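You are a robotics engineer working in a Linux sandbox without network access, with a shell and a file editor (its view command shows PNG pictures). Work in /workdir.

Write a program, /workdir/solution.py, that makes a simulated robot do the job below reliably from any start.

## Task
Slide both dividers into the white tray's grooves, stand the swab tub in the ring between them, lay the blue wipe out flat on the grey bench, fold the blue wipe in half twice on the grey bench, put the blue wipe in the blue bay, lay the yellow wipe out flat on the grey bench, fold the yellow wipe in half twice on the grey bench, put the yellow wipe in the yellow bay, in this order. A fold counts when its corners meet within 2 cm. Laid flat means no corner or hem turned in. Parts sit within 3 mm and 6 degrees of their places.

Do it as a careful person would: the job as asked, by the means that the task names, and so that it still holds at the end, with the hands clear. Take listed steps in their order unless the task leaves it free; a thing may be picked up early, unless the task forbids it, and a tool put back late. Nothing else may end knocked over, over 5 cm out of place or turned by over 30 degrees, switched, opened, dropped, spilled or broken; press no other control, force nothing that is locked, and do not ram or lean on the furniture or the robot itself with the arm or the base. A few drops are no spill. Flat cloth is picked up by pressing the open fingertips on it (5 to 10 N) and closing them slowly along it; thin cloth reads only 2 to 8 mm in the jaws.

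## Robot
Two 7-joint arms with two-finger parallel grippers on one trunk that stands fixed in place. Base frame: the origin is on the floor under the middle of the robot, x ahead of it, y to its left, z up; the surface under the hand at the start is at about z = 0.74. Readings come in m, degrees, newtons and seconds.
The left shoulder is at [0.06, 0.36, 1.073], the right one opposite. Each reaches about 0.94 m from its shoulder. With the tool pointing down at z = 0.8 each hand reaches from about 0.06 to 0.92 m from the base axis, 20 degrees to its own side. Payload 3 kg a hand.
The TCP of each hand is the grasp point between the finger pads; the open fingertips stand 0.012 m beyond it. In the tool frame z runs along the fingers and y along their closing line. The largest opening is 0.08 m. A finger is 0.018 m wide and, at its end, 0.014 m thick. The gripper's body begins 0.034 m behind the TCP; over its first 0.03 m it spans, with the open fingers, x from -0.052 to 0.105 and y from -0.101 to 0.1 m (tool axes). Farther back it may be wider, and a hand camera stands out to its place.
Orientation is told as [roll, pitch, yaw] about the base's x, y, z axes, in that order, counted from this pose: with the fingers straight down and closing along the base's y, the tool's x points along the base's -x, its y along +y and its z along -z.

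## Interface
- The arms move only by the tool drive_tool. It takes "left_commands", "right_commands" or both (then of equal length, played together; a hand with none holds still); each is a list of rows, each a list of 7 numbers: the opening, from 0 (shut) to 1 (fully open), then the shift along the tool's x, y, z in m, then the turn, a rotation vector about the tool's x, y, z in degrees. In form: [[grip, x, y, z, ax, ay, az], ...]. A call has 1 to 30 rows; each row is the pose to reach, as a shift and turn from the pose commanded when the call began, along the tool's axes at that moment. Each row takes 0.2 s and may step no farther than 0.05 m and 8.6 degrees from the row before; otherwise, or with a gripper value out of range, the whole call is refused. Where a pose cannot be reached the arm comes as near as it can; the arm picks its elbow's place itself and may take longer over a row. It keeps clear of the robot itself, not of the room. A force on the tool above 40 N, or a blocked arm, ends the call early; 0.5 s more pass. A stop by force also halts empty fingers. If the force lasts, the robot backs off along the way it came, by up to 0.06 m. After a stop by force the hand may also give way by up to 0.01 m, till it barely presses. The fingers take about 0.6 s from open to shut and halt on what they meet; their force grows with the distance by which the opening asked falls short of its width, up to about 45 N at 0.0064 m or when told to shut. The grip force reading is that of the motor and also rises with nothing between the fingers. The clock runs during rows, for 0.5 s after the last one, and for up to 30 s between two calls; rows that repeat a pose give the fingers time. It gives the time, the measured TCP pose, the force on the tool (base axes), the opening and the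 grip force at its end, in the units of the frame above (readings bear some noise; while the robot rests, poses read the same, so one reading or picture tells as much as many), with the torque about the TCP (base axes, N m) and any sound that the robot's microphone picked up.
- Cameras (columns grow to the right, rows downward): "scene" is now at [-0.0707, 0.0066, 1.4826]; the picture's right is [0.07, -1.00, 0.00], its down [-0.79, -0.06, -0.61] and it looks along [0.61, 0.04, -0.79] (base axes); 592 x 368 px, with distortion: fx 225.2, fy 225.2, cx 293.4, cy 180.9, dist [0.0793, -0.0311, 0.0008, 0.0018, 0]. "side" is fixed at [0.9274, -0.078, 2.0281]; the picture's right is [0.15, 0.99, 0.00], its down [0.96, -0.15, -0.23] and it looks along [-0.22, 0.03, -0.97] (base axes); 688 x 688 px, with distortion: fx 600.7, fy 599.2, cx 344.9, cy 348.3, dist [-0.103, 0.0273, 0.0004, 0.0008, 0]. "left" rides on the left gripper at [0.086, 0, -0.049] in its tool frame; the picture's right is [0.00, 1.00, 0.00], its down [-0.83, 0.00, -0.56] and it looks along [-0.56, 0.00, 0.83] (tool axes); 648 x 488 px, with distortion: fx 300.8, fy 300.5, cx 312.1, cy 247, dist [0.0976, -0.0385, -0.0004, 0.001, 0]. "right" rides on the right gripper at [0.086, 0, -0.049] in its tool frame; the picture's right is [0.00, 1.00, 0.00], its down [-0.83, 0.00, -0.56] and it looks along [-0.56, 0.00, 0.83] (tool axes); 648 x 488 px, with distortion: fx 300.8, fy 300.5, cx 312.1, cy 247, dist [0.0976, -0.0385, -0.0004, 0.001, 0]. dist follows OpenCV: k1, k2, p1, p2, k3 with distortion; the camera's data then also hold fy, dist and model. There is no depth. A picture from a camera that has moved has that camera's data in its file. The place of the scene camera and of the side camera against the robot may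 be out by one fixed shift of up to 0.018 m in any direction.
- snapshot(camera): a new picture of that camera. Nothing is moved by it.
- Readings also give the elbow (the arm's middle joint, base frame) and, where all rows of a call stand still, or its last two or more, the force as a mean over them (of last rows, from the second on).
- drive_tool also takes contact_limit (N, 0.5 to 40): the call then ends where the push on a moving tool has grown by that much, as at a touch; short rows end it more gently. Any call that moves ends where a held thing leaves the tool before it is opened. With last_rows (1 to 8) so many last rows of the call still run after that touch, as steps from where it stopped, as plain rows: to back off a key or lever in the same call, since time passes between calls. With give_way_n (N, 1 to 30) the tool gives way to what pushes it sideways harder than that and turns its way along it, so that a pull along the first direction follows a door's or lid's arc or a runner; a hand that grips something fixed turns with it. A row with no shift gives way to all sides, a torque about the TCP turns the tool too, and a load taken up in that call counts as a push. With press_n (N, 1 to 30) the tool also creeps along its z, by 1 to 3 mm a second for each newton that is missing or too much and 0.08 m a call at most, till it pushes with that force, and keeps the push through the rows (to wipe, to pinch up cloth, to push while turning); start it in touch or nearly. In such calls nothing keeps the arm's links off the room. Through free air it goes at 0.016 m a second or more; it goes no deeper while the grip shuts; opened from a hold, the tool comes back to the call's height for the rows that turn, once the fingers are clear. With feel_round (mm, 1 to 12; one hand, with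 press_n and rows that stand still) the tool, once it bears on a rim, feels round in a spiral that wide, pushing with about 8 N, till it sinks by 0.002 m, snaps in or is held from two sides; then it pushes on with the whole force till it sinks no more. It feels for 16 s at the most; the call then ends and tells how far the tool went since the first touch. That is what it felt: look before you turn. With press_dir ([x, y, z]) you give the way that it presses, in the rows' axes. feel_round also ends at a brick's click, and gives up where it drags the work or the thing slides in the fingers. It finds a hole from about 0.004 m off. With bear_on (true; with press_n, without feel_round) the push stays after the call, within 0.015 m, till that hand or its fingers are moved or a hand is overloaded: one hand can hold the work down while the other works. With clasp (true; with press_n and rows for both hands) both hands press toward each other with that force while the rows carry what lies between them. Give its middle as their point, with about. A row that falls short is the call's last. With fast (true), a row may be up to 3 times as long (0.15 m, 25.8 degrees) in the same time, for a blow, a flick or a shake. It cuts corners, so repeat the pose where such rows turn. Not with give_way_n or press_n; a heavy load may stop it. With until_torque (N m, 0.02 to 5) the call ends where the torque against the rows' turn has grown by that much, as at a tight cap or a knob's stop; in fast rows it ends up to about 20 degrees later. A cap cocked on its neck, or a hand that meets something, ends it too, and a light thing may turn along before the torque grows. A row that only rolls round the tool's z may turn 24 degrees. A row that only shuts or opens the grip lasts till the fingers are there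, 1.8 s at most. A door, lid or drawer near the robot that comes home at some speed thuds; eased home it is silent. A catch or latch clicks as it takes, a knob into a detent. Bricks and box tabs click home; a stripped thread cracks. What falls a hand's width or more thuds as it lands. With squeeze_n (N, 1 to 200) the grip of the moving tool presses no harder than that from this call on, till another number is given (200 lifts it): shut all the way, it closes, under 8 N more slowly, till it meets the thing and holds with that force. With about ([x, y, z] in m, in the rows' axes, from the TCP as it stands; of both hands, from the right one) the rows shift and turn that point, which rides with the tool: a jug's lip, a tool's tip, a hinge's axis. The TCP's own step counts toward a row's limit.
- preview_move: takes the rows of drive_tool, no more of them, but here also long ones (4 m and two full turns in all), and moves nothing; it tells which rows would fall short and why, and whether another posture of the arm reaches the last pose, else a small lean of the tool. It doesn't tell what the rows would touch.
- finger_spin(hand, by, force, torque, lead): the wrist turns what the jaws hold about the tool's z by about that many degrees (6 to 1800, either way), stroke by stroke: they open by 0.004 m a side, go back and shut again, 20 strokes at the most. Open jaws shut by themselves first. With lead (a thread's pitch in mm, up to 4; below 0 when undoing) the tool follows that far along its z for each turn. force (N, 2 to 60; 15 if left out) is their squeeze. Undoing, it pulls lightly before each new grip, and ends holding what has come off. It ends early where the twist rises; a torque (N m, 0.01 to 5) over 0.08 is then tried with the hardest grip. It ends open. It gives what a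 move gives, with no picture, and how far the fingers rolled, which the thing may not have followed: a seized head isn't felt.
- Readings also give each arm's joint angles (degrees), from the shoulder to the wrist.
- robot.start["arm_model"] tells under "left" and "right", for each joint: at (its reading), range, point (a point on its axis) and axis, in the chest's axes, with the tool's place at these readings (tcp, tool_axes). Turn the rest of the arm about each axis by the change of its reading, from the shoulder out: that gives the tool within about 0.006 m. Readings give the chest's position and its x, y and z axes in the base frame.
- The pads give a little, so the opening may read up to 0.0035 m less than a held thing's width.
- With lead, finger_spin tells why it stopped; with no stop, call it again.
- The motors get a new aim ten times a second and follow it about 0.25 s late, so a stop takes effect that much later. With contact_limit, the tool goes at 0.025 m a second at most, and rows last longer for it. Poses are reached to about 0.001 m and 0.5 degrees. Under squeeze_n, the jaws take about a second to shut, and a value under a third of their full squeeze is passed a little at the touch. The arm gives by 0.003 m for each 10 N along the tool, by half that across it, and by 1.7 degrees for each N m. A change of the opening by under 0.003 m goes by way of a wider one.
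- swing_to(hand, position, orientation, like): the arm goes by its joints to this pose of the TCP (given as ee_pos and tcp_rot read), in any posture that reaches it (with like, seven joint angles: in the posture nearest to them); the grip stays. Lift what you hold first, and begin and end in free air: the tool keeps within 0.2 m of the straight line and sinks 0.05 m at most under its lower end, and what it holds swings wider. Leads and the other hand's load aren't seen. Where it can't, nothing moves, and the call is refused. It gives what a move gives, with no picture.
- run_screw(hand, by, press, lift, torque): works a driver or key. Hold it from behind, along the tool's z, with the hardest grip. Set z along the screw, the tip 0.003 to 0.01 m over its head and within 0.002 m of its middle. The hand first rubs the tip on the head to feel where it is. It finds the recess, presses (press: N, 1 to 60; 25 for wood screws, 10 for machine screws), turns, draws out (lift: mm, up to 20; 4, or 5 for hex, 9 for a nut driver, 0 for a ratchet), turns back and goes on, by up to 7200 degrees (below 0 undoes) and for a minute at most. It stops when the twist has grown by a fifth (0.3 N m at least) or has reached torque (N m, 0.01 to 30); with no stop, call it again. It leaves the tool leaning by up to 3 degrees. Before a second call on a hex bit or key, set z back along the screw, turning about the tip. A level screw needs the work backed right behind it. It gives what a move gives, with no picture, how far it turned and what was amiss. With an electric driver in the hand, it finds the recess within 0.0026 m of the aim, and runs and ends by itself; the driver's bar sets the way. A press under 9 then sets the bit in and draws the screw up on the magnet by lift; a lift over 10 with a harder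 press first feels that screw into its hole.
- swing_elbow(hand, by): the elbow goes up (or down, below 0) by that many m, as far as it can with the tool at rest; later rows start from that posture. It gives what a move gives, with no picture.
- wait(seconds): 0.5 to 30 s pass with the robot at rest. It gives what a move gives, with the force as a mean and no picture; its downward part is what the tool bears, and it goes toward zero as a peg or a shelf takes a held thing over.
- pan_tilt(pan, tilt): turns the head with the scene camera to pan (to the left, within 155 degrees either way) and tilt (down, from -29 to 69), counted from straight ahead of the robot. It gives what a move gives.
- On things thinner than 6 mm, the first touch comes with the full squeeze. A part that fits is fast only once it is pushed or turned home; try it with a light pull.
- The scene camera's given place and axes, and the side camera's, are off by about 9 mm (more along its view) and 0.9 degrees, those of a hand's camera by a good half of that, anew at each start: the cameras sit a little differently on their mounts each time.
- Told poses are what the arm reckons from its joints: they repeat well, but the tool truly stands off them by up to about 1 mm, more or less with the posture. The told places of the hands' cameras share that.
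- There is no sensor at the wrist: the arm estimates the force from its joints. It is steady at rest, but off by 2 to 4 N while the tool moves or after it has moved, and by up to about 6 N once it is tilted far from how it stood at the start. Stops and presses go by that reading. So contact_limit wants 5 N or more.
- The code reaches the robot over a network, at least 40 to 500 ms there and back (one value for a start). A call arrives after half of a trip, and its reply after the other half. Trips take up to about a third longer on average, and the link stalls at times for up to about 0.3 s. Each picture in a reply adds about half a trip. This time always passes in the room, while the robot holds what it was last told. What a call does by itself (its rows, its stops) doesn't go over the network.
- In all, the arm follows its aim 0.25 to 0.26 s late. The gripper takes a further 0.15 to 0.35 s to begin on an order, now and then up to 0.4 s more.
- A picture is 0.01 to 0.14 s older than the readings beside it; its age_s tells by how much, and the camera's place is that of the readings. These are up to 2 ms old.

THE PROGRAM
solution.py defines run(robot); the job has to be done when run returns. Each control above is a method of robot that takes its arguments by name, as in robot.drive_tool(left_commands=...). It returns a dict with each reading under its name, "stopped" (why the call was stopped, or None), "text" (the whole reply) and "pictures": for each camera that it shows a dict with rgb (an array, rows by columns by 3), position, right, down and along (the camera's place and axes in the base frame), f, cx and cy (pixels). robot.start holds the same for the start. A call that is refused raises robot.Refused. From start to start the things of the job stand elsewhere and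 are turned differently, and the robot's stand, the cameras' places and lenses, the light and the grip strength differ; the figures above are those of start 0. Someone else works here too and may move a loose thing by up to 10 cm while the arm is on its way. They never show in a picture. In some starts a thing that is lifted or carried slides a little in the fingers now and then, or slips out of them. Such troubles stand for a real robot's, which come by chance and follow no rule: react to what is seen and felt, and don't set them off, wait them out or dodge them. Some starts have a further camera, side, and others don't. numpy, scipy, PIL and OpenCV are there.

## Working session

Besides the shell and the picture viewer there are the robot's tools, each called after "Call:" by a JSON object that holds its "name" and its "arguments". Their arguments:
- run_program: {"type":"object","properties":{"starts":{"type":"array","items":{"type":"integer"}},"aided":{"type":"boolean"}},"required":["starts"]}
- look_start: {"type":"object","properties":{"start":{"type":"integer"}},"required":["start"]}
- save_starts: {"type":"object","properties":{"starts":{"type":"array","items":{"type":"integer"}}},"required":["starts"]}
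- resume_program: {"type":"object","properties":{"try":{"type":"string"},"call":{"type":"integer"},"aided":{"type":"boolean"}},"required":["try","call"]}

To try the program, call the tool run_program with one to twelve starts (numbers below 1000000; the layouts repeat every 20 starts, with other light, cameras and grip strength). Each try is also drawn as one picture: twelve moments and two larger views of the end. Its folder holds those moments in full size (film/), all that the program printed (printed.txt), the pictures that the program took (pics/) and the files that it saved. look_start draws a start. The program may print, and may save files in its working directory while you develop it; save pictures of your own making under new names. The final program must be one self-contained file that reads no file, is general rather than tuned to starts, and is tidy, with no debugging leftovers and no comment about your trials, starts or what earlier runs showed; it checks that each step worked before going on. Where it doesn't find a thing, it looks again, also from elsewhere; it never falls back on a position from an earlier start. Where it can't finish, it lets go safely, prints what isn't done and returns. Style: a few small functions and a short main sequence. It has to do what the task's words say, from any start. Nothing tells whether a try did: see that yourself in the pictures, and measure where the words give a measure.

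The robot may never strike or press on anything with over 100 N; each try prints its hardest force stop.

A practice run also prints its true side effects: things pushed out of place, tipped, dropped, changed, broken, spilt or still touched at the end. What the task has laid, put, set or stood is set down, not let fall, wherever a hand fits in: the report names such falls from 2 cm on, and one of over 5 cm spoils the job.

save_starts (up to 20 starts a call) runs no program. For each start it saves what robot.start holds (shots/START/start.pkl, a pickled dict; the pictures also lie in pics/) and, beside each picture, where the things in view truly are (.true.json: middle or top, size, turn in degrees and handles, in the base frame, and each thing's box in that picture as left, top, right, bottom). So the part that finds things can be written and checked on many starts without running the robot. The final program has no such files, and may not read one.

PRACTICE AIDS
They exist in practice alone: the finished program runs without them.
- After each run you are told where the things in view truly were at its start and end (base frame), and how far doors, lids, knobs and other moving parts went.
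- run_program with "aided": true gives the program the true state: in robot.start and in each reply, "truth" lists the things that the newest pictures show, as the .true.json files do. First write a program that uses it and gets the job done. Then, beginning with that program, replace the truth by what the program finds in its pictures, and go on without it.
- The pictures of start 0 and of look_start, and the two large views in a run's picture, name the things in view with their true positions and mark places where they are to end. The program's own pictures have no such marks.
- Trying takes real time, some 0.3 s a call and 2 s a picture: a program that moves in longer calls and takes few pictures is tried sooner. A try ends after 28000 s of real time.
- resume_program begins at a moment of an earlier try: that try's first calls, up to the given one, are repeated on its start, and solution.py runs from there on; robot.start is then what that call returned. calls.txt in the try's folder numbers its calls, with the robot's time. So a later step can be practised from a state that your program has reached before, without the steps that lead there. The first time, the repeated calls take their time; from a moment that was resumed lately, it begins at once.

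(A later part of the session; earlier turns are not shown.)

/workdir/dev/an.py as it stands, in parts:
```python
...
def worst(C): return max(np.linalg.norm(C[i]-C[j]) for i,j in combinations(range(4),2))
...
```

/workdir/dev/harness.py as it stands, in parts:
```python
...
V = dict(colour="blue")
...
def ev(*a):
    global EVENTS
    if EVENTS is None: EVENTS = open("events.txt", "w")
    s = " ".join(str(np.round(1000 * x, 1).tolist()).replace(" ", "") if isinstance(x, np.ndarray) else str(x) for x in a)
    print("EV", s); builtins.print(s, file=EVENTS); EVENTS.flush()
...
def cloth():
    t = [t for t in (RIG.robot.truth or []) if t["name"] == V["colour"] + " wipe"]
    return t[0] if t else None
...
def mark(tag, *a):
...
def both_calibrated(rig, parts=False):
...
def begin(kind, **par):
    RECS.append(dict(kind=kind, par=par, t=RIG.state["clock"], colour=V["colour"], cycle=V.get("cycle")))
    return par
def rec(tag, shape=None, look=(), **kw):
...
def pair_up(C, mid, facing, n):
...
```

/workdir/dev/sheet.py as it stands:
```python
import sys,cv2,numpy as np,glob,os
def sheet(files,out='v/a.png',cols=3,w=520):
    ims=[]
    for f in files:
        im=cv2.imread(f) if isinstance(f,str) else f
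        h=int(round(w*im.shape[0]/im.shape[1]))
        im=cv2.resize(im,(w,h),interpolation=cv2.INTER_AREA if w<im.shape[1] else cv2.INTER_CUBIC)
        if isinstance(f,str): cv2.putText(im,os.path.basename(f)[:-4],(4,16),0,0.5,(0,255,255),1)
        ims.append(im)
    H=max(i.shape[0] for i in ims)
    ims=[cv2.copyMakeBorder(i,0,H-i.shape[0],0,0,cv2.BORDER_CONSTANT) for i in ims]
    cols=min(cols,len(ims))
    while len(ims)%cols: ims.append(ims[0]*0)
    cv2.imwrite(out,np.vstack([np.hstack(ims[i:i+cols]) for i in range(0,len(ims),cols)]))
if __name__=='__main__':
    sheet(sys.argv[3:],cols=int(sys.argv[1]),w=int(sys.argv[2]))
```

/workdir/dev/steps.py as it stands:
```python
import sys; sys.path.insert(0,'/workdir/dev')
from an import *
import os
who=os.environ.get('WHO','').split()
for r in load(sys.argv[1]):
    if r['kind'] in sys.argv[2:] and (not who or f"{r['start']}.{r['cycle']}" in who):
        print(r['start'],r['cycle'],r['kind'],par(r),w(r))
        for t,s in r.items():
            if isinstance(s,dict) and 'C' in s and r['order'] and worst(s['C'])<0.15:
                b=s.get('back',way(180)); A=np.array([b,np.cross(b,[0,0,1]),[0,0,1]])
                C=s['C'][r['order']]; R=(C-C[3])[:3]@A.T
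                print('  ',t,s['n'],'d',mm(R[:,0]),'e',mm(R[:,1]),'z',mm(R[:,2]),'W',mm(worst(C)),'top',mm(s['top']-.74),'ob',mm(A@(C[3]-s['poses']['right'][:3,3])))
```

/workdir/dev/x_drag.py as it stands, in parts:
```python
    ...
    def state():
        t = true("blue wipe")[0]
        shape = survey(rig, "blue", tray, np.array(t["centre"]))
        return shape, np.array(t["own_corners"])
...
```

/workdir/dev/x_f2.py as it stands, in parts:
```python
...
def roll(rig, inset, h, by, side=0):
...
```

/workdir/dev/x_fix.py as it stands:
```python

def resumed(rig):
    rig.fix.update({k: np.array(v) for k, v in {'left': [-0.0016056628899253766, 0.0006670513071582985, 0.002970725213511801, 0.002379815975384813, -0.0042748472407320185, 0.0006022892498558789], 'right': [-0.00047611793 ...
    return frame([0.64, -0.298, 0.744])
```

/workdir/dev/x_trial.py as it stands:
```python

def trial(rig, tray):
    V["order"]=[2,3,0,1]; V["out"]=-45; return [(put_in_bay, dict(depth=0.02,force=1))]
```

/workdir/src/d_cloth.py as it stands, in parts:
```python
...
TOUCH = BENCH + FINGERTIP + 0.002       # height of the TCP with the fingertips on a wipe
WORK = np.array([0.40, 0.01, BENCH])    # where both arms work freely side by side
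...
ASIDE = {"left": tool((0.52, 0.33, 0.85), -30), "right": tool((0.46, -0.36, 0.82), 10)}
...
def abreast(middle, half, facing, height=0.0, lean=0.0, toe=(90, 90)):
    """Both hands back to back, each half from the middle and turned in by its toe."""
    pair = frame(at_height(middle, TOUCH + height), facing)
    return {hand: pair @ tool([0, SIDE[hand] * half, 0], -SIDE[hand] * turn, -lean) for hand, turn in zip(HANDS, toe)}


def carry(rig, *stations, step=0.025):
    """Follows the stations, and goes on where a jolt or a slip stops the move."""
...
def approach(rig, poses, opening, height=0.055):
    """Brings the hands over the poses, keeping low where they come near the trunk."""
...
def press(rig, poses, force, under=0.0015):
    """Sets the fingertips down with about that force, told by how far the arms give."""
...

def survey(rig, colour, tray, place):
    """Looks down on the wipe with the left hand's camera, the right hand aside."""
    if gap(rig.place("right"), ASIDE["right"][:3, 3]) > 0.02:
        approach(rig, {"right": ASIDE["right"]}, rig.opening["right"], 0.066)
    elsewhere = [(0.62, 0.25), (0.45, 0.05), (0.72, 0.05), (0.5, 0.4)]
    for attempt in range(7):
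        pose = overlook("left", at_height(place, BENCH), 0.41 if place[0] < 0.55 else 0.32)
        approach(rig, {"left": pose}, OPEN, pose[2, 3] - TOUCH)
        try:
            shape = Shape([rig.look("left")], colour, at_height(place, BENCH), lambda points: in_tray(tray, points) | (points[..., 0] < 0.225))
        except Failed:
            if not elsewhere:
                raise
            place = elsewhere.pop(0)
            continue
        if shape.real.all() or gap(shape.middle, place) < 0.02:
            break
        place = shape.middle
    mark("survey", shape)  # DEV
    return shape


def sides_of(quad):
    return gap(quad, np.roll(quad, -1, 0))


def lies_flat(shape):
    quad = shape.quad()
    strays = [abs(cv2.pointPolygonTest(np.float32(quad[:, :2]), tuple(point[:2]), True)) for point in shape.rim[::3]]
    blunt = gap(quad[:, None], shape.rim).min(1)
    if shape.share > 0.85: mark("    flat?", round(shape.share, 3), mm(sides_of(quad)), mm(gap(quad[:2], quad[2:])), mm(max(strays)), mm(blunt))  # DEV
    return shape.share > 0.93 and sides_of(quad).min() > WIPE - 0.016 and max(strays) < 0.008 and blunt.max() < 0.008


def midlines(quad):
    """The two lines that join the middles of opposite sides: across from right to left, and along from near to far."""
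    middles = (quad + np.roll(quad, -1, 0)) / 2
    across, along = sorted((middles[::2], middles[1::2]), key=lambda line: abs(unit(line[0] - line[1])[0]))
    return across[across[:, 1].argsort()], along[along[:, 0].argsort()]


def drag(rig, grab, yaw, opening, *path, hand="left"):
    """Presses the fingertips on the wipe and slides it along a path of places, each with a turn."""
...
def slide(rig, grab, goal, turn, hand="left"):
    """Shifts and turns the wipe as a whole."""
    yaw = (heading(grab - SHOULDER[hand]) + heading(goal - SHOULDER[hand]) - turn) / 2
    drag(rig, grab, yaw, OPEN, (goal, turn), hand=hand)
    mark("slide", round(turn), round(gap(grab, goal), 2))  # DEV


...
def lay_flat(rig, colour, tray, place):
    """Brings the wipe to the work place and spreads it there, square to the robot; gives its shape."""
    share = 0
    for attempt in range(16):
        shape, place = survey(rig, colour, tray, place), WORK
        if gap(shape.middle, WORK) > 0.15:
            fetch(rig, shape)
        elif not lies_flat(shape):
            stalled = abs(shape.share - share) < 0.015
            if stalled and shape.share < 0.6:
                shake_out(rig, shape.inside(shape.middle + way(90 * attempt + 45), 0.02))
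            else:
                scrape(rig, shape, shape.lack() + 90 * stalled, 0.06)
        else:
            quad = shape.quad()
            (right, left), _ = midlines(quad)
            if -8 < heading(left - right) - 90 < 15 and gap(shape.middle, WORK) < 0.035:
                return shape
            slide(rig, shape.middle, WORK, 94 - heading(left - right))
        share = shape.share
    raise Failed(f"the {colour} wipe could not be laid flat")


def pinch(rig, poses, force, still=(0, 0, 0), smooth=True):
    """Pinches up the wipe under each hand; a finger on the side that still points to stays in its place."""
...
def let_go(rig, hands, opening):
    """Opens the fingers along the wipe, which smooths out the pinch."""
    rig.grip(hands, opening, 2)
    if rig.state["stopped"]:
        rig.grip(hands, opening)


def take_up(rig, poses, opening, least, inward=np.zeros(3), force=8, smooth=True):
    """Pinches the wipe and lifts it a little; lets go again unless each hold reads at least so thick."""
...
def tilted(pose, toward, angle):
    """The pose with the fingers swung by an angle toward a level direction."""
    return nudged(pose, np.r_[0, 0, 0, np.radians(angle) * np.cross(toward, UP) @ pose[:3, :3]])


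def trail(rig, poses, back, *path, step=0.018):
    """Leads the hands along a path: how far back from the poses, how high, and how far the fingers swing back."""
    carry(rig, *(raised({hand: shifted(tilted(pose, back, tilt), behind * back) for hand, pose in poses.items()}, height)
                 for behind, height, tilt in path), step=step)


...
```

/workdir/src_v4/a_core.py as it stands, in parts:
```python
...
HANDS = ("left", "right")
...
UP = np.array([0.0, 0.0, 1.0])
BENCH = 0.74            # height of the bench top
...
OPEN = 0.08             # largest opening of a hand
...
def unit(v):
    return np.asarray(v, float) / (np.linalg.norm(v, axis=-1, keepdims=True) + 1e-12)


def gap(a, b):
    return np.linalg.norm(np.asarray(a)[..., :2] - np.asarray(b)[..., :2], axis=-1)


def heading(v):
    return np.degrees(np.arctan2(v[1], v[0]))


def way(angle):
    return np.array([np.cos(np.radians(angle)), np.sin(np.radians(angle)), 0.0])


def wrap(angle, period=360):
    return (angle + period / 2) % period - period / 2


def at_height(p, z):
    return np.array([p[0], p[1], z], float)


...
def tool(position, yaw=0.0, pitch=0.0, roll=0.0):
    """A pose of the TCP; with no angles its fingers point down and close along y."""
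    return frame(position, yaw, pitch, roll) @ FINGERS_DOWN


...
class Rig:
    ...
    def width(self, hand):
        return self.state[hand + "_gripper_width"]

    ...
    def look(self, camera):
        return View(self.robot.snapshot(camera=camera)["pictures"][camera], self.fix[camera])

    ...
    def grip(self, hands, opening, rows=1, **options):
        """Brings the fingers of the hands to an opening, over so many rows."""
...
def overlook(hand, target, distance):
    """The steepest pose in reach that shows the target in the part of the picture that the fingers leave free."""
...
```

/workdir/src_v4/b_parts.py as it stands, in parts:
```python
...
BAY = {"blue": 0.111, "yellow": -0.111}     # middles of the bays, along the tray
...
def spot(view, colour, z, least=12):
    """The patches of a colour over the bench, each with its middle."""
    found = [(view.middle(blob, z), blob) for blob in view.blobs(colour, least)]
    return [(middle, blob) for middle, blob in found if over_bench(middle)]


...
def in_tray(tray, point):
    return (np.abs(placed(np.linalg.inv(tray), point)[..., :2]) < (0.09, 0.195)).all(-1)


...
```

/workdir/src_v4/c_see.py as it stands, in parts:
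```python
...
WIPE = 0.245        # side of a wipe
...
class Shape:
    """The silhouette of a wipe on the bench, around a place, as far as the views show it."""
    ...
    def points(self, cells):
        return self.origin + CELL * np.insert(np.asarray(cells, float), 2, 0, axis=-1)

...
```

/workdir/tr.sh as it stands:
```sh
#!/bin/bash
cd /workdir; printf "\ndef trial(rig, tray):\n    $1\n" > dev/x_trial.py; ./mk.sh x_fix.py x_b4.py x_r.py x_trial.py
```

View /workdir/v/a.png

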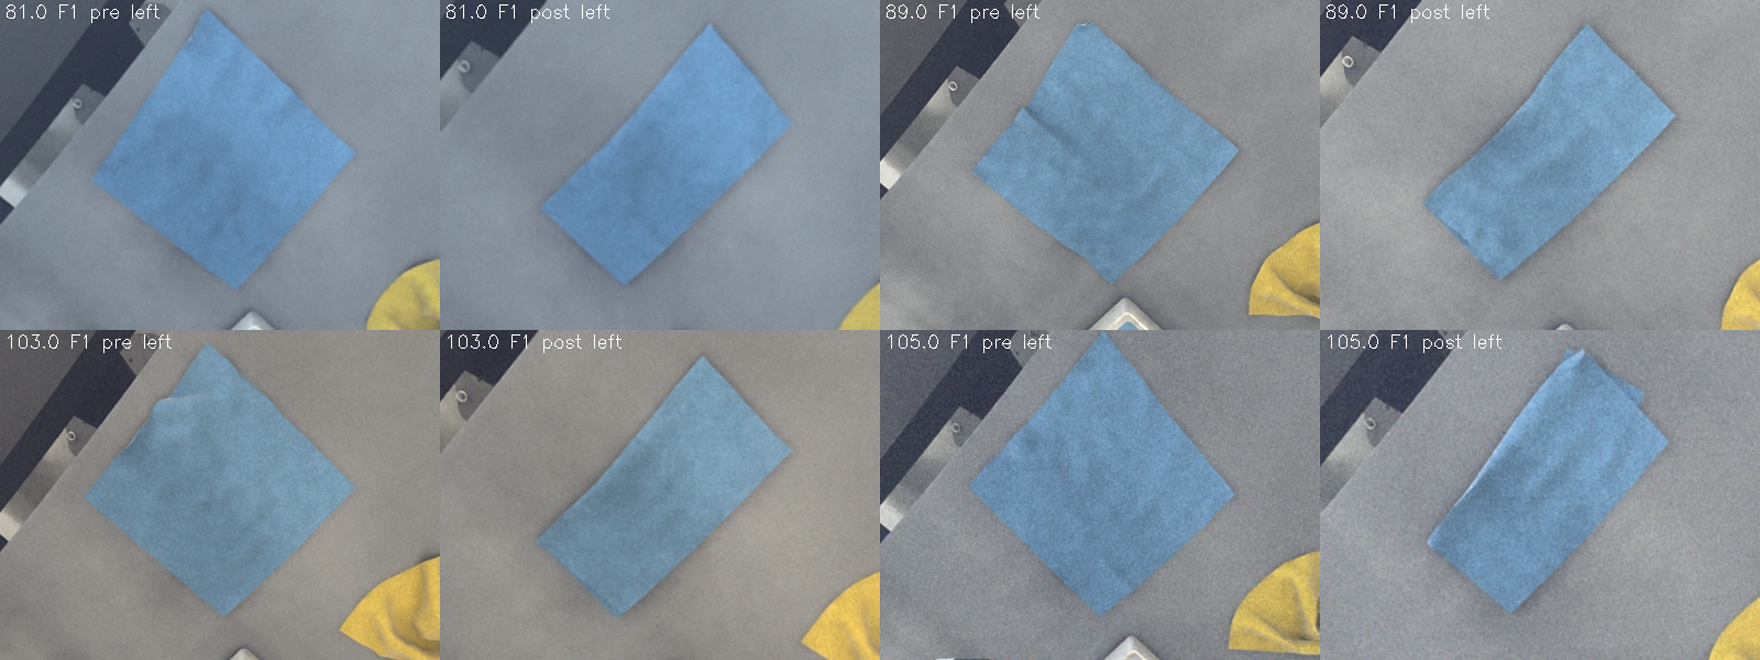

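```bash
cd /workdir && python3 - <<'E'
s=open('src/d_cloth.py').read()
a=s.index('def survey('); b=s.index('def sides_of')
s=s[:a]+'''def survey(rig, colour, tray, place, hand="left", distance=0.41):
    """Looks down on the wipe with one hand's camera, the other hand aside."""
    other = HANDS[hand == "left"]
    if gap(rig.place(other), ASIDE[other][:3, 3]) > 0.02:
        approach(rig, {other: ASIDE[other]}, OPEN, ASIDE[other][2, 3] - TOUCH)
    elsewhere = [(0.62, 0.25), (0.45, 0.05), (0.72, 0.05), (0.5, 0.4)]
    for attempt in range(7):
        pose = overlook(hand, at_height(place, BENCH), distance if place[0] < 0.55 else 0.32)
        approach(rig, {hand: pose}, OPEN, pose[2, 3] - TOUCH)
        try:
            shape = Shape([rig.look(hand)], colour, at_height(place, BENCH), lambda points: in_tray(tray, points) | (points[..., 0] < 0.225))
        except Failed:
            if not elsewhere:
                raise
            place = elsewhere.pop(0)
            continue
        if shape.real.all() or gap(shape.middle, place) < 0.02:
            break
        place = shape.middle
    mark("survey", shape)  # DEV
    return shape


'''+s[b:]
s=s.replace('def lies_flat(shape):','def lies_flat(shape, slack):').replace('return shape.share > 0.93 and sides_of(quad).min() > WIPE - 0.016 and max(strays) < 0.008 and blunt.max() < 0.008','return shape.share > 0.93 and sides_of(quad).min() > WIPE - 0.009 - slack and max(strays) < 0.008 and blunt.max() < 0.008 + slack / 3')
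s=s.replace('''    share = 0
    for attempt in range(16):''','''    share, skew = 0, -0.002
    for attempt in range(20):''').replace('elif not lies_flat(shape):','elif not lies_flat(shape, 0.0005 * max(attempt - 5, 0)):')
s=s.replace('''            (right, left), _ = midlines(quad)
            if -8 < heading(left - right) - 90 < 15 and gap(shape.middle, WORK) < 0.035:
                return shape
            slide(rig, shape.middle, WORK, 94 - heading(left - right))
''','''            (right, left), (near, far) = midlines(quad)
            turn = 94 - heading(left - right)
            if (far - near) @ unit(left - right) < skew:
                skew, turn = (far - near) @ unit(left - right) - 0.002, turn - 90 * np.sign(turn)
            elif abs(turn) < 11 and gap(shape.middle, WORK) < 0.035:
                return shape
            slide(rig, shape.middle, WORK, turn)
''')
open('src/d_cloth.py','w').write(s)
E
cat > dev/x_b5.py <<'E'

def pick(*a):
    return a[RNG.integers(len(a))]

def held(rig, poses, **kw):
    rec("held", widths=np.array([rig.width(hand) for hand in poses]), **kw)

def crease(shape, inset):
    (right, left), _ = midlines(shape.quad())
    return (left + right) / 2, max(gap(left, right) / 2 - inset, 0.046), heading(left - right) - 90

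def sight(rig, colour, tray, shape, inset, opening, lean):
    middle, half, facing = crease(shape, inset)
    approach(rig, abreast(middle, max(half, 0.085), facing, lean=lean), opening, 0.125)
    return Shape([rig.look(hand) for hand in HANDS], colour, middle, lambda points: in_tray(tray, points), reach=0.17)

def fold_once(rig, colour, tray, shape):
    p = begin("F1", op=0.03)
    rec("far", shape)
    shape = sight(rig, colour, tray, shape, 0.022, p["op"], 0)
    middle, half, facing = crease(shape, 0.022)
    pair_up(rec("pre", shape, mid=middle, facing=facing), middle, facing, 1)
    V["pics"] = 0
    for attempt in range(3):
        if take_up(rig, abreast(middle, half, facing), p["op"] + 0.01 * attempt, 0.0015):
            break
    else:
        return None
    poses = abreast(WORK - [0.04, 0, 0], half, 0)
    trail(rig, poses, way(0), (0.04, 0.1, 0), (0.17, 0.15, 0), step=0.025)
    trail(rig, poses, way(0), (0.17, 0.12, 0), (0.11, 0.088, 0), (0.06, 0.05, 0), (0, 0.006, 0))
    let_go(rig, poses, 0.035)
    trail(rig, poses, way(0), (0, 0.003, 0), (-0.04, 0.003, 0), (-0.04, 0.023, 0), (-0.02, 0.06, 0), step=0.01)
    shape = survey(rig, colour, tray, WORK)
    rec("post", shape)
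    return shape

def fold_again(rig, colour, tray, shape, **kw):
    p = begin("F2", **dict(dict(op=0.066, turn=pick(90, -90)), **kw))
    for _ in range(3):
        across, along = sorted(midlines(shape.quad()), key=lambda line: gap(*line))
        right, left = across[across[:, 1].argsort()]
        middle, facing = (left + right) / 2, heading(left - right) - 90
        if -8 < facing < 15 and gap(middle, WORK) < 0.04:
            break
        slide(rig, middle, WORK, 4 - facing if abs(facing) < 60 else wrap(4 - facing + 90, 180) + p["turn"])
        shape = survey(rig, colour, tray, WORK)
    V["fore"], V["hand"] = 180, -np.sign(p["turn"])
    shape = sight(rig, colour, tray, shape, 0.017, p["op"], 9)
    middle, half, facing = crease(shape, 0.017)
    middle = middle - 0.001 * way(0)
    pair_up(rec("pre", shape, mid=middle, facing=facing + 180), middle, facing + 180, 2)
    ok = take_up(rig, abreast(middle, half, facing, lean=9), p["op"], 0.0027)
    if ok:
        poses, T = abreast(WORK + [0.05, 0, 0], half, 0, lean=9), 50
        trail(rig, poses, way(180), (0.05, 0.12, 0))
        rec("hang")
        trail(rig, poses, way(180), (0.07, 0.135, 25), (0.13, 0.135, T), (0.245, 0.13, T), (0.245, 0.083, T), step=0.025)
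        trail(rig, poses, way(180), (0.19, 0.07, T), (0.14, 0.052, 48), (0.06, 0.045, 44), (0.04, 0.034, 37), (0.02, 0.018, 25))
        let_go(rig, poses, 0.035)
        trail(rig, poses, way(180), (-0.015, 0.018, 25), (-0.02, 0.04, 0), (0, 0.06, 0), step=0.01)
    carry(rig, abreast(WORK, half + 0.05, 0, 0.06, 9))
    V["pics"] = 1
    return done(rig, colour, tray, way(180)) if ok else None

def done(rig, colour, tray, back):
    shape = survey(rig, colour, tray, WORK, "right", 0.28)
    rec("post", shape, back=back)
    return shape

def grasp(rig, shape, p):
    outward = V["fore"] + 45 * V["hand"]
    quad = shape.quad()
    quad = np.roll(quad, -(quad @ way(outward)).argmax(), 0)
    if p["how"] == "A":
        out = unit(unit(quad[0] - quad[1]) + unit(quad[0] - quad[3]))
        twist = 180 * (abs(wrap(heading(out) + 135)) < 60)
        poses = {"right": tool(quad[0] - p["depth"] * out, heading(out) + twist)}
        rec("pre", shape, back=out)
        approach(rig, poses, OPEN)
        press(rig, poses, 0.5, 0.003)
        for _ in range(3):
            w = rig.width("right") / OPEN
            rig.state = rig.robot.drive_tool(right_commands=[[min(w, 1) * (1 - k / 20), 0.0002 * (k % 2), 0, 0, 0, 0, 0] for k in range(1, 21)])
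            if not rig.state["stopped"]: break
        rig.grip(poses, 0.0)
    else:
        along = unit(quad[int(-V["hand"])] - quad[0])
        out = np.cross(UP, along) * V["hand"]
        twist = min((90, -90), key=lambda t: abs(wrap(heading(out) + t - 85)))
        opening = p["depth"] + 0.015
        poses = {"right": tilted(tool(quad[0] + p["at"] * along - (p["depth"] - opening / 2) * out, heading(out) + twist), -out, p["roll"])}
        rec("pre", shape, back=out)
        approach(rig, poses, opening)
        pinch(rig, poses, 9)
    rec("shut", widths=np.array([rig.width("right")]), look=["right"], back=out)
    trail(rig, poses, -out, (0.012, 0.04, 0), (0.06, 0.16, 0))
    held(rig, poses, back=out)
    return twist

def set_down(rig, poses, back, floor, p):
    trail(rig, poses, back, *([(0.045, 0.15, 0), (0.04, 0.085, 0), (0.02, 0.045, 0)] if p["how"] == "A" else [(0.11, 0.14, 0), (0.08, 0.085, 0), (0.03, 0.04, 0)]), (0, floor + 0.012, 0), (0, floor + 0.004, 0))
    let_go(rig, poses, 0.035 if p["how"] == "A" else p["depth"] + 0.012)
    rec("open", look=["right"], back=-back)
    trail(rig, poses, back, (0, 0.02, 0), step=0.01)
    rig.opening["right"] = 0.07
    trail(rig, poses, back, (0, 0.045, 0), (0, 0.045, 0), (0, 0.045, 0), (0, 0.08, 0), (0.06, 0.08, 0))
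    rec("off", back=-back)
    if p["how"] == "A":
        rig.grip(poses, 0.0)
        trail(rig, poses, back, (0.05, 0.03, 0), (0.015, floor + 0.012, 0), (0.015, floor + 0.002, 0), (0.015, floor + 0.002, 0), (0.015, floor + 0.014, 0),
              (-0.004, floor + 0.012, 0), (-0.004, floor + 0.002, 0), (-0.004, floor + 0.002, 0), (-0.004, 0.06, 0), step=0.008)

def hop(rig, colour, tray, shape, how, **kw):
    p = begin("hop", **dict(dict(how="A", depth=pick(0.02, 0.028)) if how == "A" else dict(how="B", depth=pick(0.035, 0.05), at=pick(0.025, 0.055), roll=pick(3, 5)), **kw))
    twist = grasp(rig, shape, p)
    if how == "A":
        outward = -45 if twist else 45
        V["fore"] = outward - 45 * V["hand"]
    else:
        outward = V["fore"] = 0 if twist > 0 else 180
    out = way(outward)
    set_down(rig, {"right": tool(WORK + 0.05 * out, outward + twist)}, -out, 0, p)
    return done(rig, colour, tray, out)

def find_wipe(rig, colour, tray):
    found = [middle for middle, blob in spot(rig.look("scene"), colour, BENCH + 0.015, 20) if not in_tray(tray, middle)]
    return found[0] if found else WORK

def experiment(rig):
    global RNG
    RNG = np.random.default_rng(int(np.asarray(rig.robot.start["pictures"]["scene"]["rgb"]).sum()) + 1)
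    tray = both_calibrated(rig, False)
    hows = pick("AB", "BA")
    for V["cycle"], colour in enumerate(BAY):
        V["colour"] = colour
        ev("CYCLE")
        begin("flat")
        shape = lay_flat(rig, colour, tray, find_wipe(rig, colour, tray))
        rec("post", shape)
        for step in (fold_once, fold_again):
            shape = shape and step(rig, colour, tray, shape)
        for k in range(4 if shape else 0):
            if worst(np.array(cloth()["own_corners"])) > 0.05: break
            shape = hop(rig, colour, tray, shape, hows[V["cycle"]])
        if colour == "blue":
            shape = survey(rig, colour, tray, WORK)
            drag(rig, shape.middle, -45, 0.05, ((0.42, 0.4), 45))
E
sed -i 's/x_b4.py/x_b5.py/' tr.sh
./tr.sh 'V.update(order=[2,3,0,1], fore=0, hand=-1); return [(hop, dict(how="B",depth=0.035,at=0.025,roll=4)), (hop, dict(how="B",depth=0.05,at=0.055,roll=4)), (hop, dict(how="A",depth=0.028))]'
```

```text
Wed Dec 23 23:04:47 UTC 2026
```

Call:
{"name": "resume_program", "arguments": {"try": "034_start66", "call": 93, "aided": true}}

```text
start 66: the program ran to its end; ended at 230 s after 71 calls; force stops 0; side effects: none; picture: runs/043_start66/film.png
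truly, at the start (base frame, m): red divider middle [0.793, -0.316, 0.774], turned -111.0 degrees; red divider middle [0.834, -0.332, 0.774], turned -111.0 degrees; swab tub middle [0.868, -0.104, 0.785], turned -23.0 degrees; blue wipe middle [0.686, 0.41, 0.756], its own corners [[0.635, 0.464, 0.741], [0.609, 0.399, 0.741], [0.679, 0.289, 0.742], [0.781, 0.454, 0.745]], 35% lying open; grey bench top [0.62, 0.052, 0.74], turned -90.0 degrees; blue bay top [0.64, -0.187, 0.744], turned 180.0 degrees; yellow wipe middle [0.79, 0.094, 0.756], its own corners [[0.83, 0.068, 0.741], [0.836, 0.187, 0.741], [0.764, 0.176, 0.745], [0.741, -0.019, 0.745]], 37% lying open; yellow bay top [0.64, -0.409, 0.744], turned 180.0 degrees; white tray middle [0.64, -0.298, 0.762], turned 180.0 degrees
truly, at the end (base frame, m): red divider middle [0.793, -0.316, 0.774], turned -111.0 degrees; red divider middle [0.834, -0.332, 0.774], turned -111.0 degrees; swab tub middle [0.868, -0.104, 0.785], turned -23.0 degrees; blue wipe middle [0.686, 0.41, 0.756], its own corners [[0.635, 0.464, 0.741], [0.609, 0.399, 0.741], [0.679, 0.289, 0.742], [0.781, 0.454, 0.745]], 35% lying open; grey bench top [0.62, 0.052, 0.74], turned -90.0 degrees; blue bay top [0.64, -0.187, 0.744], turned 180.0 degrees; yellow wipe middle [0.394, 0.006, 0.744], its own corners [[0.454, -0.049, 0.742], [0.446, -0.049, 0.741], [0.454, -0.053, 0.745], [0.455, -0.051, 0.744]], 26% lying open; yellow bay top [0.64, -0.409, 0.744], turned 180.0 degrees; white tray middle [0.64, -0.298, 0.762], turned 180.0 degrees
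real 74 elbows [0.302, -0.4489]
```

```bash
cd /workdir && python3 dev/steps.py 043 hop; TOP=160 python3 dev/pics.py 043 hop shut:right,open:right,post:right 3 440
```

```text
66 0 hop how=B depth=35 at=25 roll=4 0.0/0.0
   pre 2 d [8,9,8] e [4,2,0] z [4,3,1] W 10 top 14 ob [-15,-311,-81]
   shut 10 d [8,9,8] e [4,2,0] z [4,3,1] W 10 top 14 ob [-1,5,-62]
   held 12 d [8,9,8] e [4,2,0] z [4,3,1] W 10 top 14 ob [-1,5,-62]
   open 16 d [8,9,8] e [4,2,0] z [4,3,1] W 10 top 14 ob [-1,5,-62]
   off 19 d [8,9,8] e [4,2,0] z [4,3,1] W 10 top 14 ob [-1,5,-62]
   post 24 d [8,9,8] e [4,2,0] z [4,3,1] W 10 top 14 ob [-1,6,-62]
66 0 hop how=B depth=50 at=55 roll=4 0.0/0.0
   pre 24 d [-3,-1,1] e [9,9,8] z [4,3,1] W 10 top 14 ob [-6,0,-62]
   shut 32 d [-3,-1,1] e [9,9,8] z [4,3,1] W 10 top 14 ob [-5,8,-57]
   held 34 d [-3,-1,1] e [9,9,8] z [4,3,1] W 10 top 14 ob [-5,8,-57]
   open 38 d [8,9,8] e [4,2,0] z [4,3,1] W 10 top 14 ob [7,6,-57]
   off 41 d [8,9,8] e [4,2,0] z [4,3,1] W 10 top 14 ob [6,11,-54]
   post 46 d [8,9,8] e [4,2,0] z [4,3,1] W 10 top 14 ob [6,11,-54]
66 0 hop how=A depth=28 0.0/0.0
   pre 46 d [9,8,6] e [-3,-5,-5] z [4,3,1] W 10 top 14 ob [12,4,-54]
   shut 54 d [9,8,6] e [-3,-5,-5] z [4,3,1] W 10 top 14 ob [13,4,-55]
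   held 56 d [9,8,6] e [-3,-5,-5] z [4,3,1] W 10 top 14 ob [13,4,-55]
   open 60 d [3,5,6] e [8,8,6] z [4,3,1] W 10 top 14 ob [-3,13,-55]
   off 63 d [3,5,6] e [8,8,6] z [4,3,1] W 10 top 14 ob [-8,18,-53]
   post 71 d [3,5,6] e [8,8,6] z [4,3,1] W 10 top 14 ob [-8,18,-53]
```

View /workdir/v/a.png

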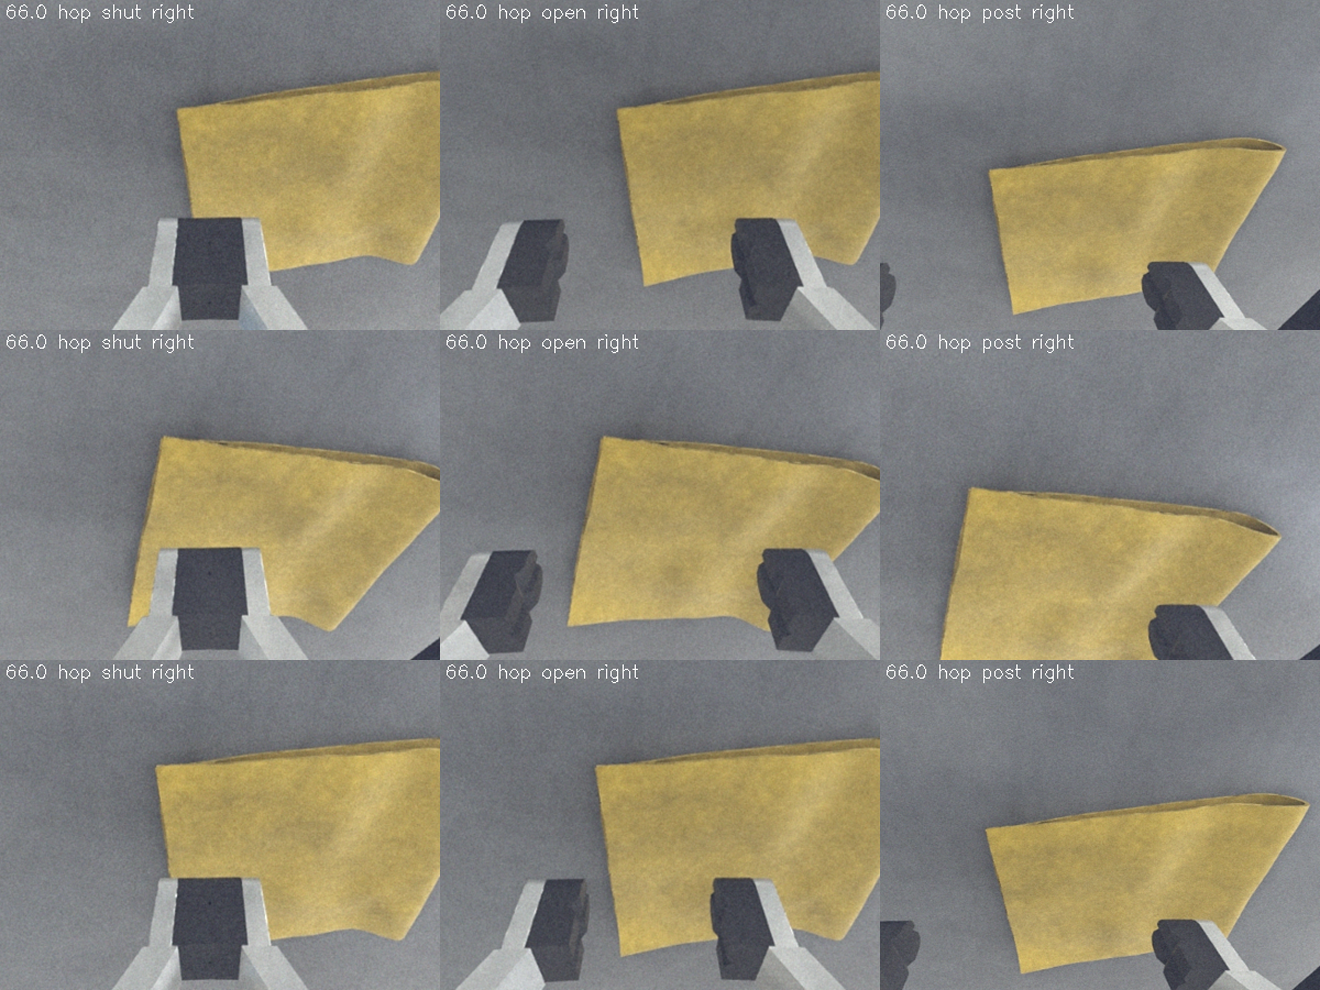

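```bash
cd /workdir; ls; cat runs/043_start66/log.txt | tail -40; cat dev/x_r.py; cat tr.sh mk.sh
```

```text
__pycache__
dev
flat.sh
mk.sh
pics
runs
seen.sh
sh.sh
shots
solution.py
src
src_v1
src_v2
src_v3
src_v4
start0
tr.sh
v
[35] t200.7  r:[0.4386,-0.043,0.798][4.1,0.3,103.2] F[-0.4,-0.2,0.6] w0.0 ey-0.32 j[-4,30,39,133,-35,31,-39]  !! right hand out of reach, approached as far as the arm can: row 1 (row 1: the arm would meet the other arm; short by 0.016 m and 2.0 degrees)
[36] t202.2  r:[0.4386,-0.043,0.798][4.1,0.3,103.2] F[-0.4,-0.1,0.0] w0.0621 ey-0.32 j[-4,30,39,133,-35,31,-39]
[37] snap right #12
[38] snap side #13
[39] t203.3  r:[0.4398,-0.0382,0.7953][3.6,0.4,102.1] F[-1.6,-1.5,-0.8] w0.0621 ey-0.32 j[-2,30,38,132,-35,31,-37]  !! right hand out of reach, approached as far as the arm can: row 1 (row 1: the arm would meet the other arm; short by 0.004 m and 1.0 degrees)
[40] t204.6  r:[0.4396,-0.038,0.7954][3.6,0.4,102.2] F[-1.2,-0.3,-0.9] w0.0701 ey-0.32 j[-2,30,38,132,-35,31,-37]  !! right hand out of reach, approached as far as the arm can: row 1 (row 1: the arm would meet the other arm; short by 0.016 m and 4.0 degrees)
[41] snap side #14
[42] t205.4  l:[0.4372,-0.0161,1.0659][0.0,19.4,-45.3] F[0.5,0.8,-0.1] w0.0797 ey0.30 j[-3,15,53,104,-10,86,7]  !! left hand out of reach, approached as far as the arm can: row 1 (row 1: the arm would meet the other arm; short by 0.034 m and 2.0 degrees)
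[43] t206.7  r:[0.4396,-0.038,0.7954][3.6,0.4,102.2] F[-0.5,-1.0,-1.1] w0.08 ey-0.32 j[-2,30,38,132,-35,31,-37]  !! right hand out of reach, approached as far as the arm can: row 1 (row 1: the arm would meet the other arm; short by 0.012 m and 6.0 degrees)
[44] snap right #15
[45] t207.7  r:[0.4396,-0.038,0.7954][3.6,0.4,102.2] F[-0.4,-0.9,-1.1] w0.08 ey-0.32 j[-2,30,38,132,-35,31,-37]  !! right hand out of reach, approached as far as the arm can: row 1 (row 1: the arm would meet the other arm; short by 0.007 m and 5.0 degrees)
[46] snap right #16
EV   see#16 t208 share 0.05 true 0.26 [8,10,2,3,5,10] 0.754
[47] t210.1  r:[0.4397,-0.0372,0.7963][3.4,0.3,88.6] F[0.0,-3.0,0.1] w0.08 ey-0.44 j[-31,59,67,128,-71,55,-4]  !! right hand out of reach, approached as far as the arm can: row 3 (row 3: the arm would meet the other arm; short by 0.001 m and 11.0 degrees)
[48] t210.8  r:[0.4397,-0.0371,0.7963][3.4,0.3,88.6] F[0.1,-3.1,0.4] w0.08 ey-0.44 j[-31,59,67,128,-71,55,-4]  !! right hand out of reach, approached as far as the arm can: row 1 (row 1: the arm would meet the other arm; short by 0.001 m and 8.0 degrees)
[49] t211.6  r:[0.4397,-0.0371,0.7963][3.4,0.3,88.6] F[0.1,-2.5,0.5] w0.08 ey-0.44 j[-31,59,67,128,-71,55,-4]  !! right hand out of reach, approached as far as the arm can: row 1 (row 1: the arm would meet the other arm; short by 0.003 m and 8.0 degrees)
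[50] t212.4  r:[0.4397,-0.0371,0.7963][3.4,0.3,88.6] F[0.0,-2.6,1.2] w0.08 ey-0.44 j[-31,59,67,128,-71,55,-4]  !! right hand out of reach, approached as far as the arm can: row 1 (row 1: the arm would meet the other arm; short by 0.023 m and 0.0 degrees)
[51] t217.9  r:[0.4395,-0.0375,0.7958][3.4,0.3,88.7] F[-0.4,-0.2,0.7] w0.0 ey-0.45 j[-32,60,68,128,-73,56,-3]
[52] t218.7  r:[0.4395,-0.0375,0.7958][3.4,0.3,88.7] F[-0.5,-0.7,0.3] w0.0 ey-0.45 j[-32,60,68,128,-73,56,-3]
[53] snap right #17
[54] snap side #18
[55] t219.7  r:[0.4394,-0.0375,0.7958][3.4,0.3,88.7] F[-0.4,-1.3,0.5] w0.0 ey-0.45 j[-32,60,68,128,-73,56,-3]  !! right hand out of reach, approached as far as the arm can: row 1 (row 1: the arm would meet the other arm; short by 0.001 m and 8.0 degrees)
[56] snap side #19
[57] t220.6  r:[0.4395,-0.0375,0.7958][3.4,0.3,88.7] F[-0.5,-1.3,0.4] w0.0 ey-0.45 j[-32,60,68,128,-73,56,-3]  !! right hand out of reach, approached as far as the arm can: row 1 (row 1: the arm would meet the other arm; short by 0.018 m and 6.0 degrees)
[58] t221.8  r:[0.4394,-0.0375,0.7958][3.4,0.3,88.7] F[-0.2,-0.9,0.5] w0.0349 ey-0.45 j[-32,60,68,128,-73,56,-3]
[59] snap right #20
[60] snap side #21
[61] t223.0  r:[0.439,-0.0312,0.7944][3.1,0.2,85.0] F[-0.6,-0.4,2.2] w0.0349 ey-0.44 j[-30,60,67,128,-73,55,0]  !! right hand out of reach, approached as far as the arm can: row 2 (row 2: the arm would meet the other arm; short by 0.012 m and 6.0 degrees)
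[62] t224.3  r:[0.439,-0.0312,0.7944][3.1,0.2,85.0] F[0.5,-0.4,1.9] w0.0701 ey-0.44 j[-30,60,67,128,-73,55,0]  !! right hand out of reach, approached as far as the arm can: row 1 (row 1: the arm would meet the other arm; short by 0.013 m and 7.0 degrees)
[63] snap side #22
[64] t225.8  r:[0.439,-0.0312,0.7944][3.1,0.2,85.0] F[0.6,-1.5,0.7] w0.0 ey-0.44 j[-30,60,67,128,-73,55,0]
[65] t226.6  r:[0.439,-0.0311,0.7944][3.1,0.2,85.0] F[0.5,-1.2,0.4] w0.0 ey-0.44 j[-30,60,67,128,-73,55,0]  !! right hand out of reach, approached as far as the arm can: row 1 (row 1: the arm would meet the other arm; short by 0.007 m and 5.0 degrees)
[66] t227.3  r:[0.439,-0.0312,0.7944][3.1,0.2,85.0] F[0.4,-0.6,0.4] w0.0 ey-0.44 j[-30,60,67,128,-73,55,0]  !! right hand out of reach, approached as far as the arm can: row 1 (row 1: the arm would meet the other arm; short by 0.007 m and 0.0 degrees)
[67] t228.1  l:[0.4375,-0.0165,1.0656][0.0,19.4,-45.3] F[0.2,1.4,-0.1] w0.0797 ey0.30 j[-3,15,53,104,-10,86,8]  !! left hand out of reach, approached as far as the arm can: row 1 (row 1: the arm would meet the other arm; short by 0.034 m and 2.0 degrees)
[68] t229.4  r:[0.439,-0.0312,0.7944][3.1,0.2,85.0] F[0.1,-0.9,-0.5] w0.08 ey-0.44 j[-30,60,67,128,-73,55,0]  !! right hand out of reach, approached as far as the arm can: row 1 (row 1: the arm would meet the other arm; short by 0.014 m and 5.0 degrees)
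[69] snap right #23
[70] t230.3  r:[0.439,-0.0311,0.7944][3.1,0.2,85.0] F[-0.1,-1.0,-1.1] w0.08 ey-0.44 j[-30,60,67,128,-73,55,0]  !! right hand out of reach, approached as far as the arm can: row 1 (row 1: the arm would meet the other arm; short by 0.011 m and 6.0 degrees)
[71] snap right #24
EV   see#24 t230 share 0.09 true 0.26 [8,10,2,3,5,10] 0.754
real 74 elbows [0.302, -0.4489]

def experiment(rig):
    global RNG
    RNG = np.random.default_rng(1)
    tray = resumed(rig)
    V.update(colour="yellow", cycle=0)
    shape = survey(rig, "yellow", tray, WORK)
    for step, kw in trial(rig, tray):
        shape = step(rig, "yellow", tray, shape, **kw) or survey(rig, "yellow", tray, WORK)
#!/bin/bash
cd /workdir; printf "\ndef trial(rig, tray):\n    $1\n" > dev/x_trial.py; ./mk.sh x_fix.py x_b5.py x_r.py x_trial.py
#!/bin/bash
cd /workdir; cat src/[a-y]_*.py dev/harness.py $(for f in "$@"; do echo dev/$f; done) > solution.py; python3 -m py_compile solution.py; date
```

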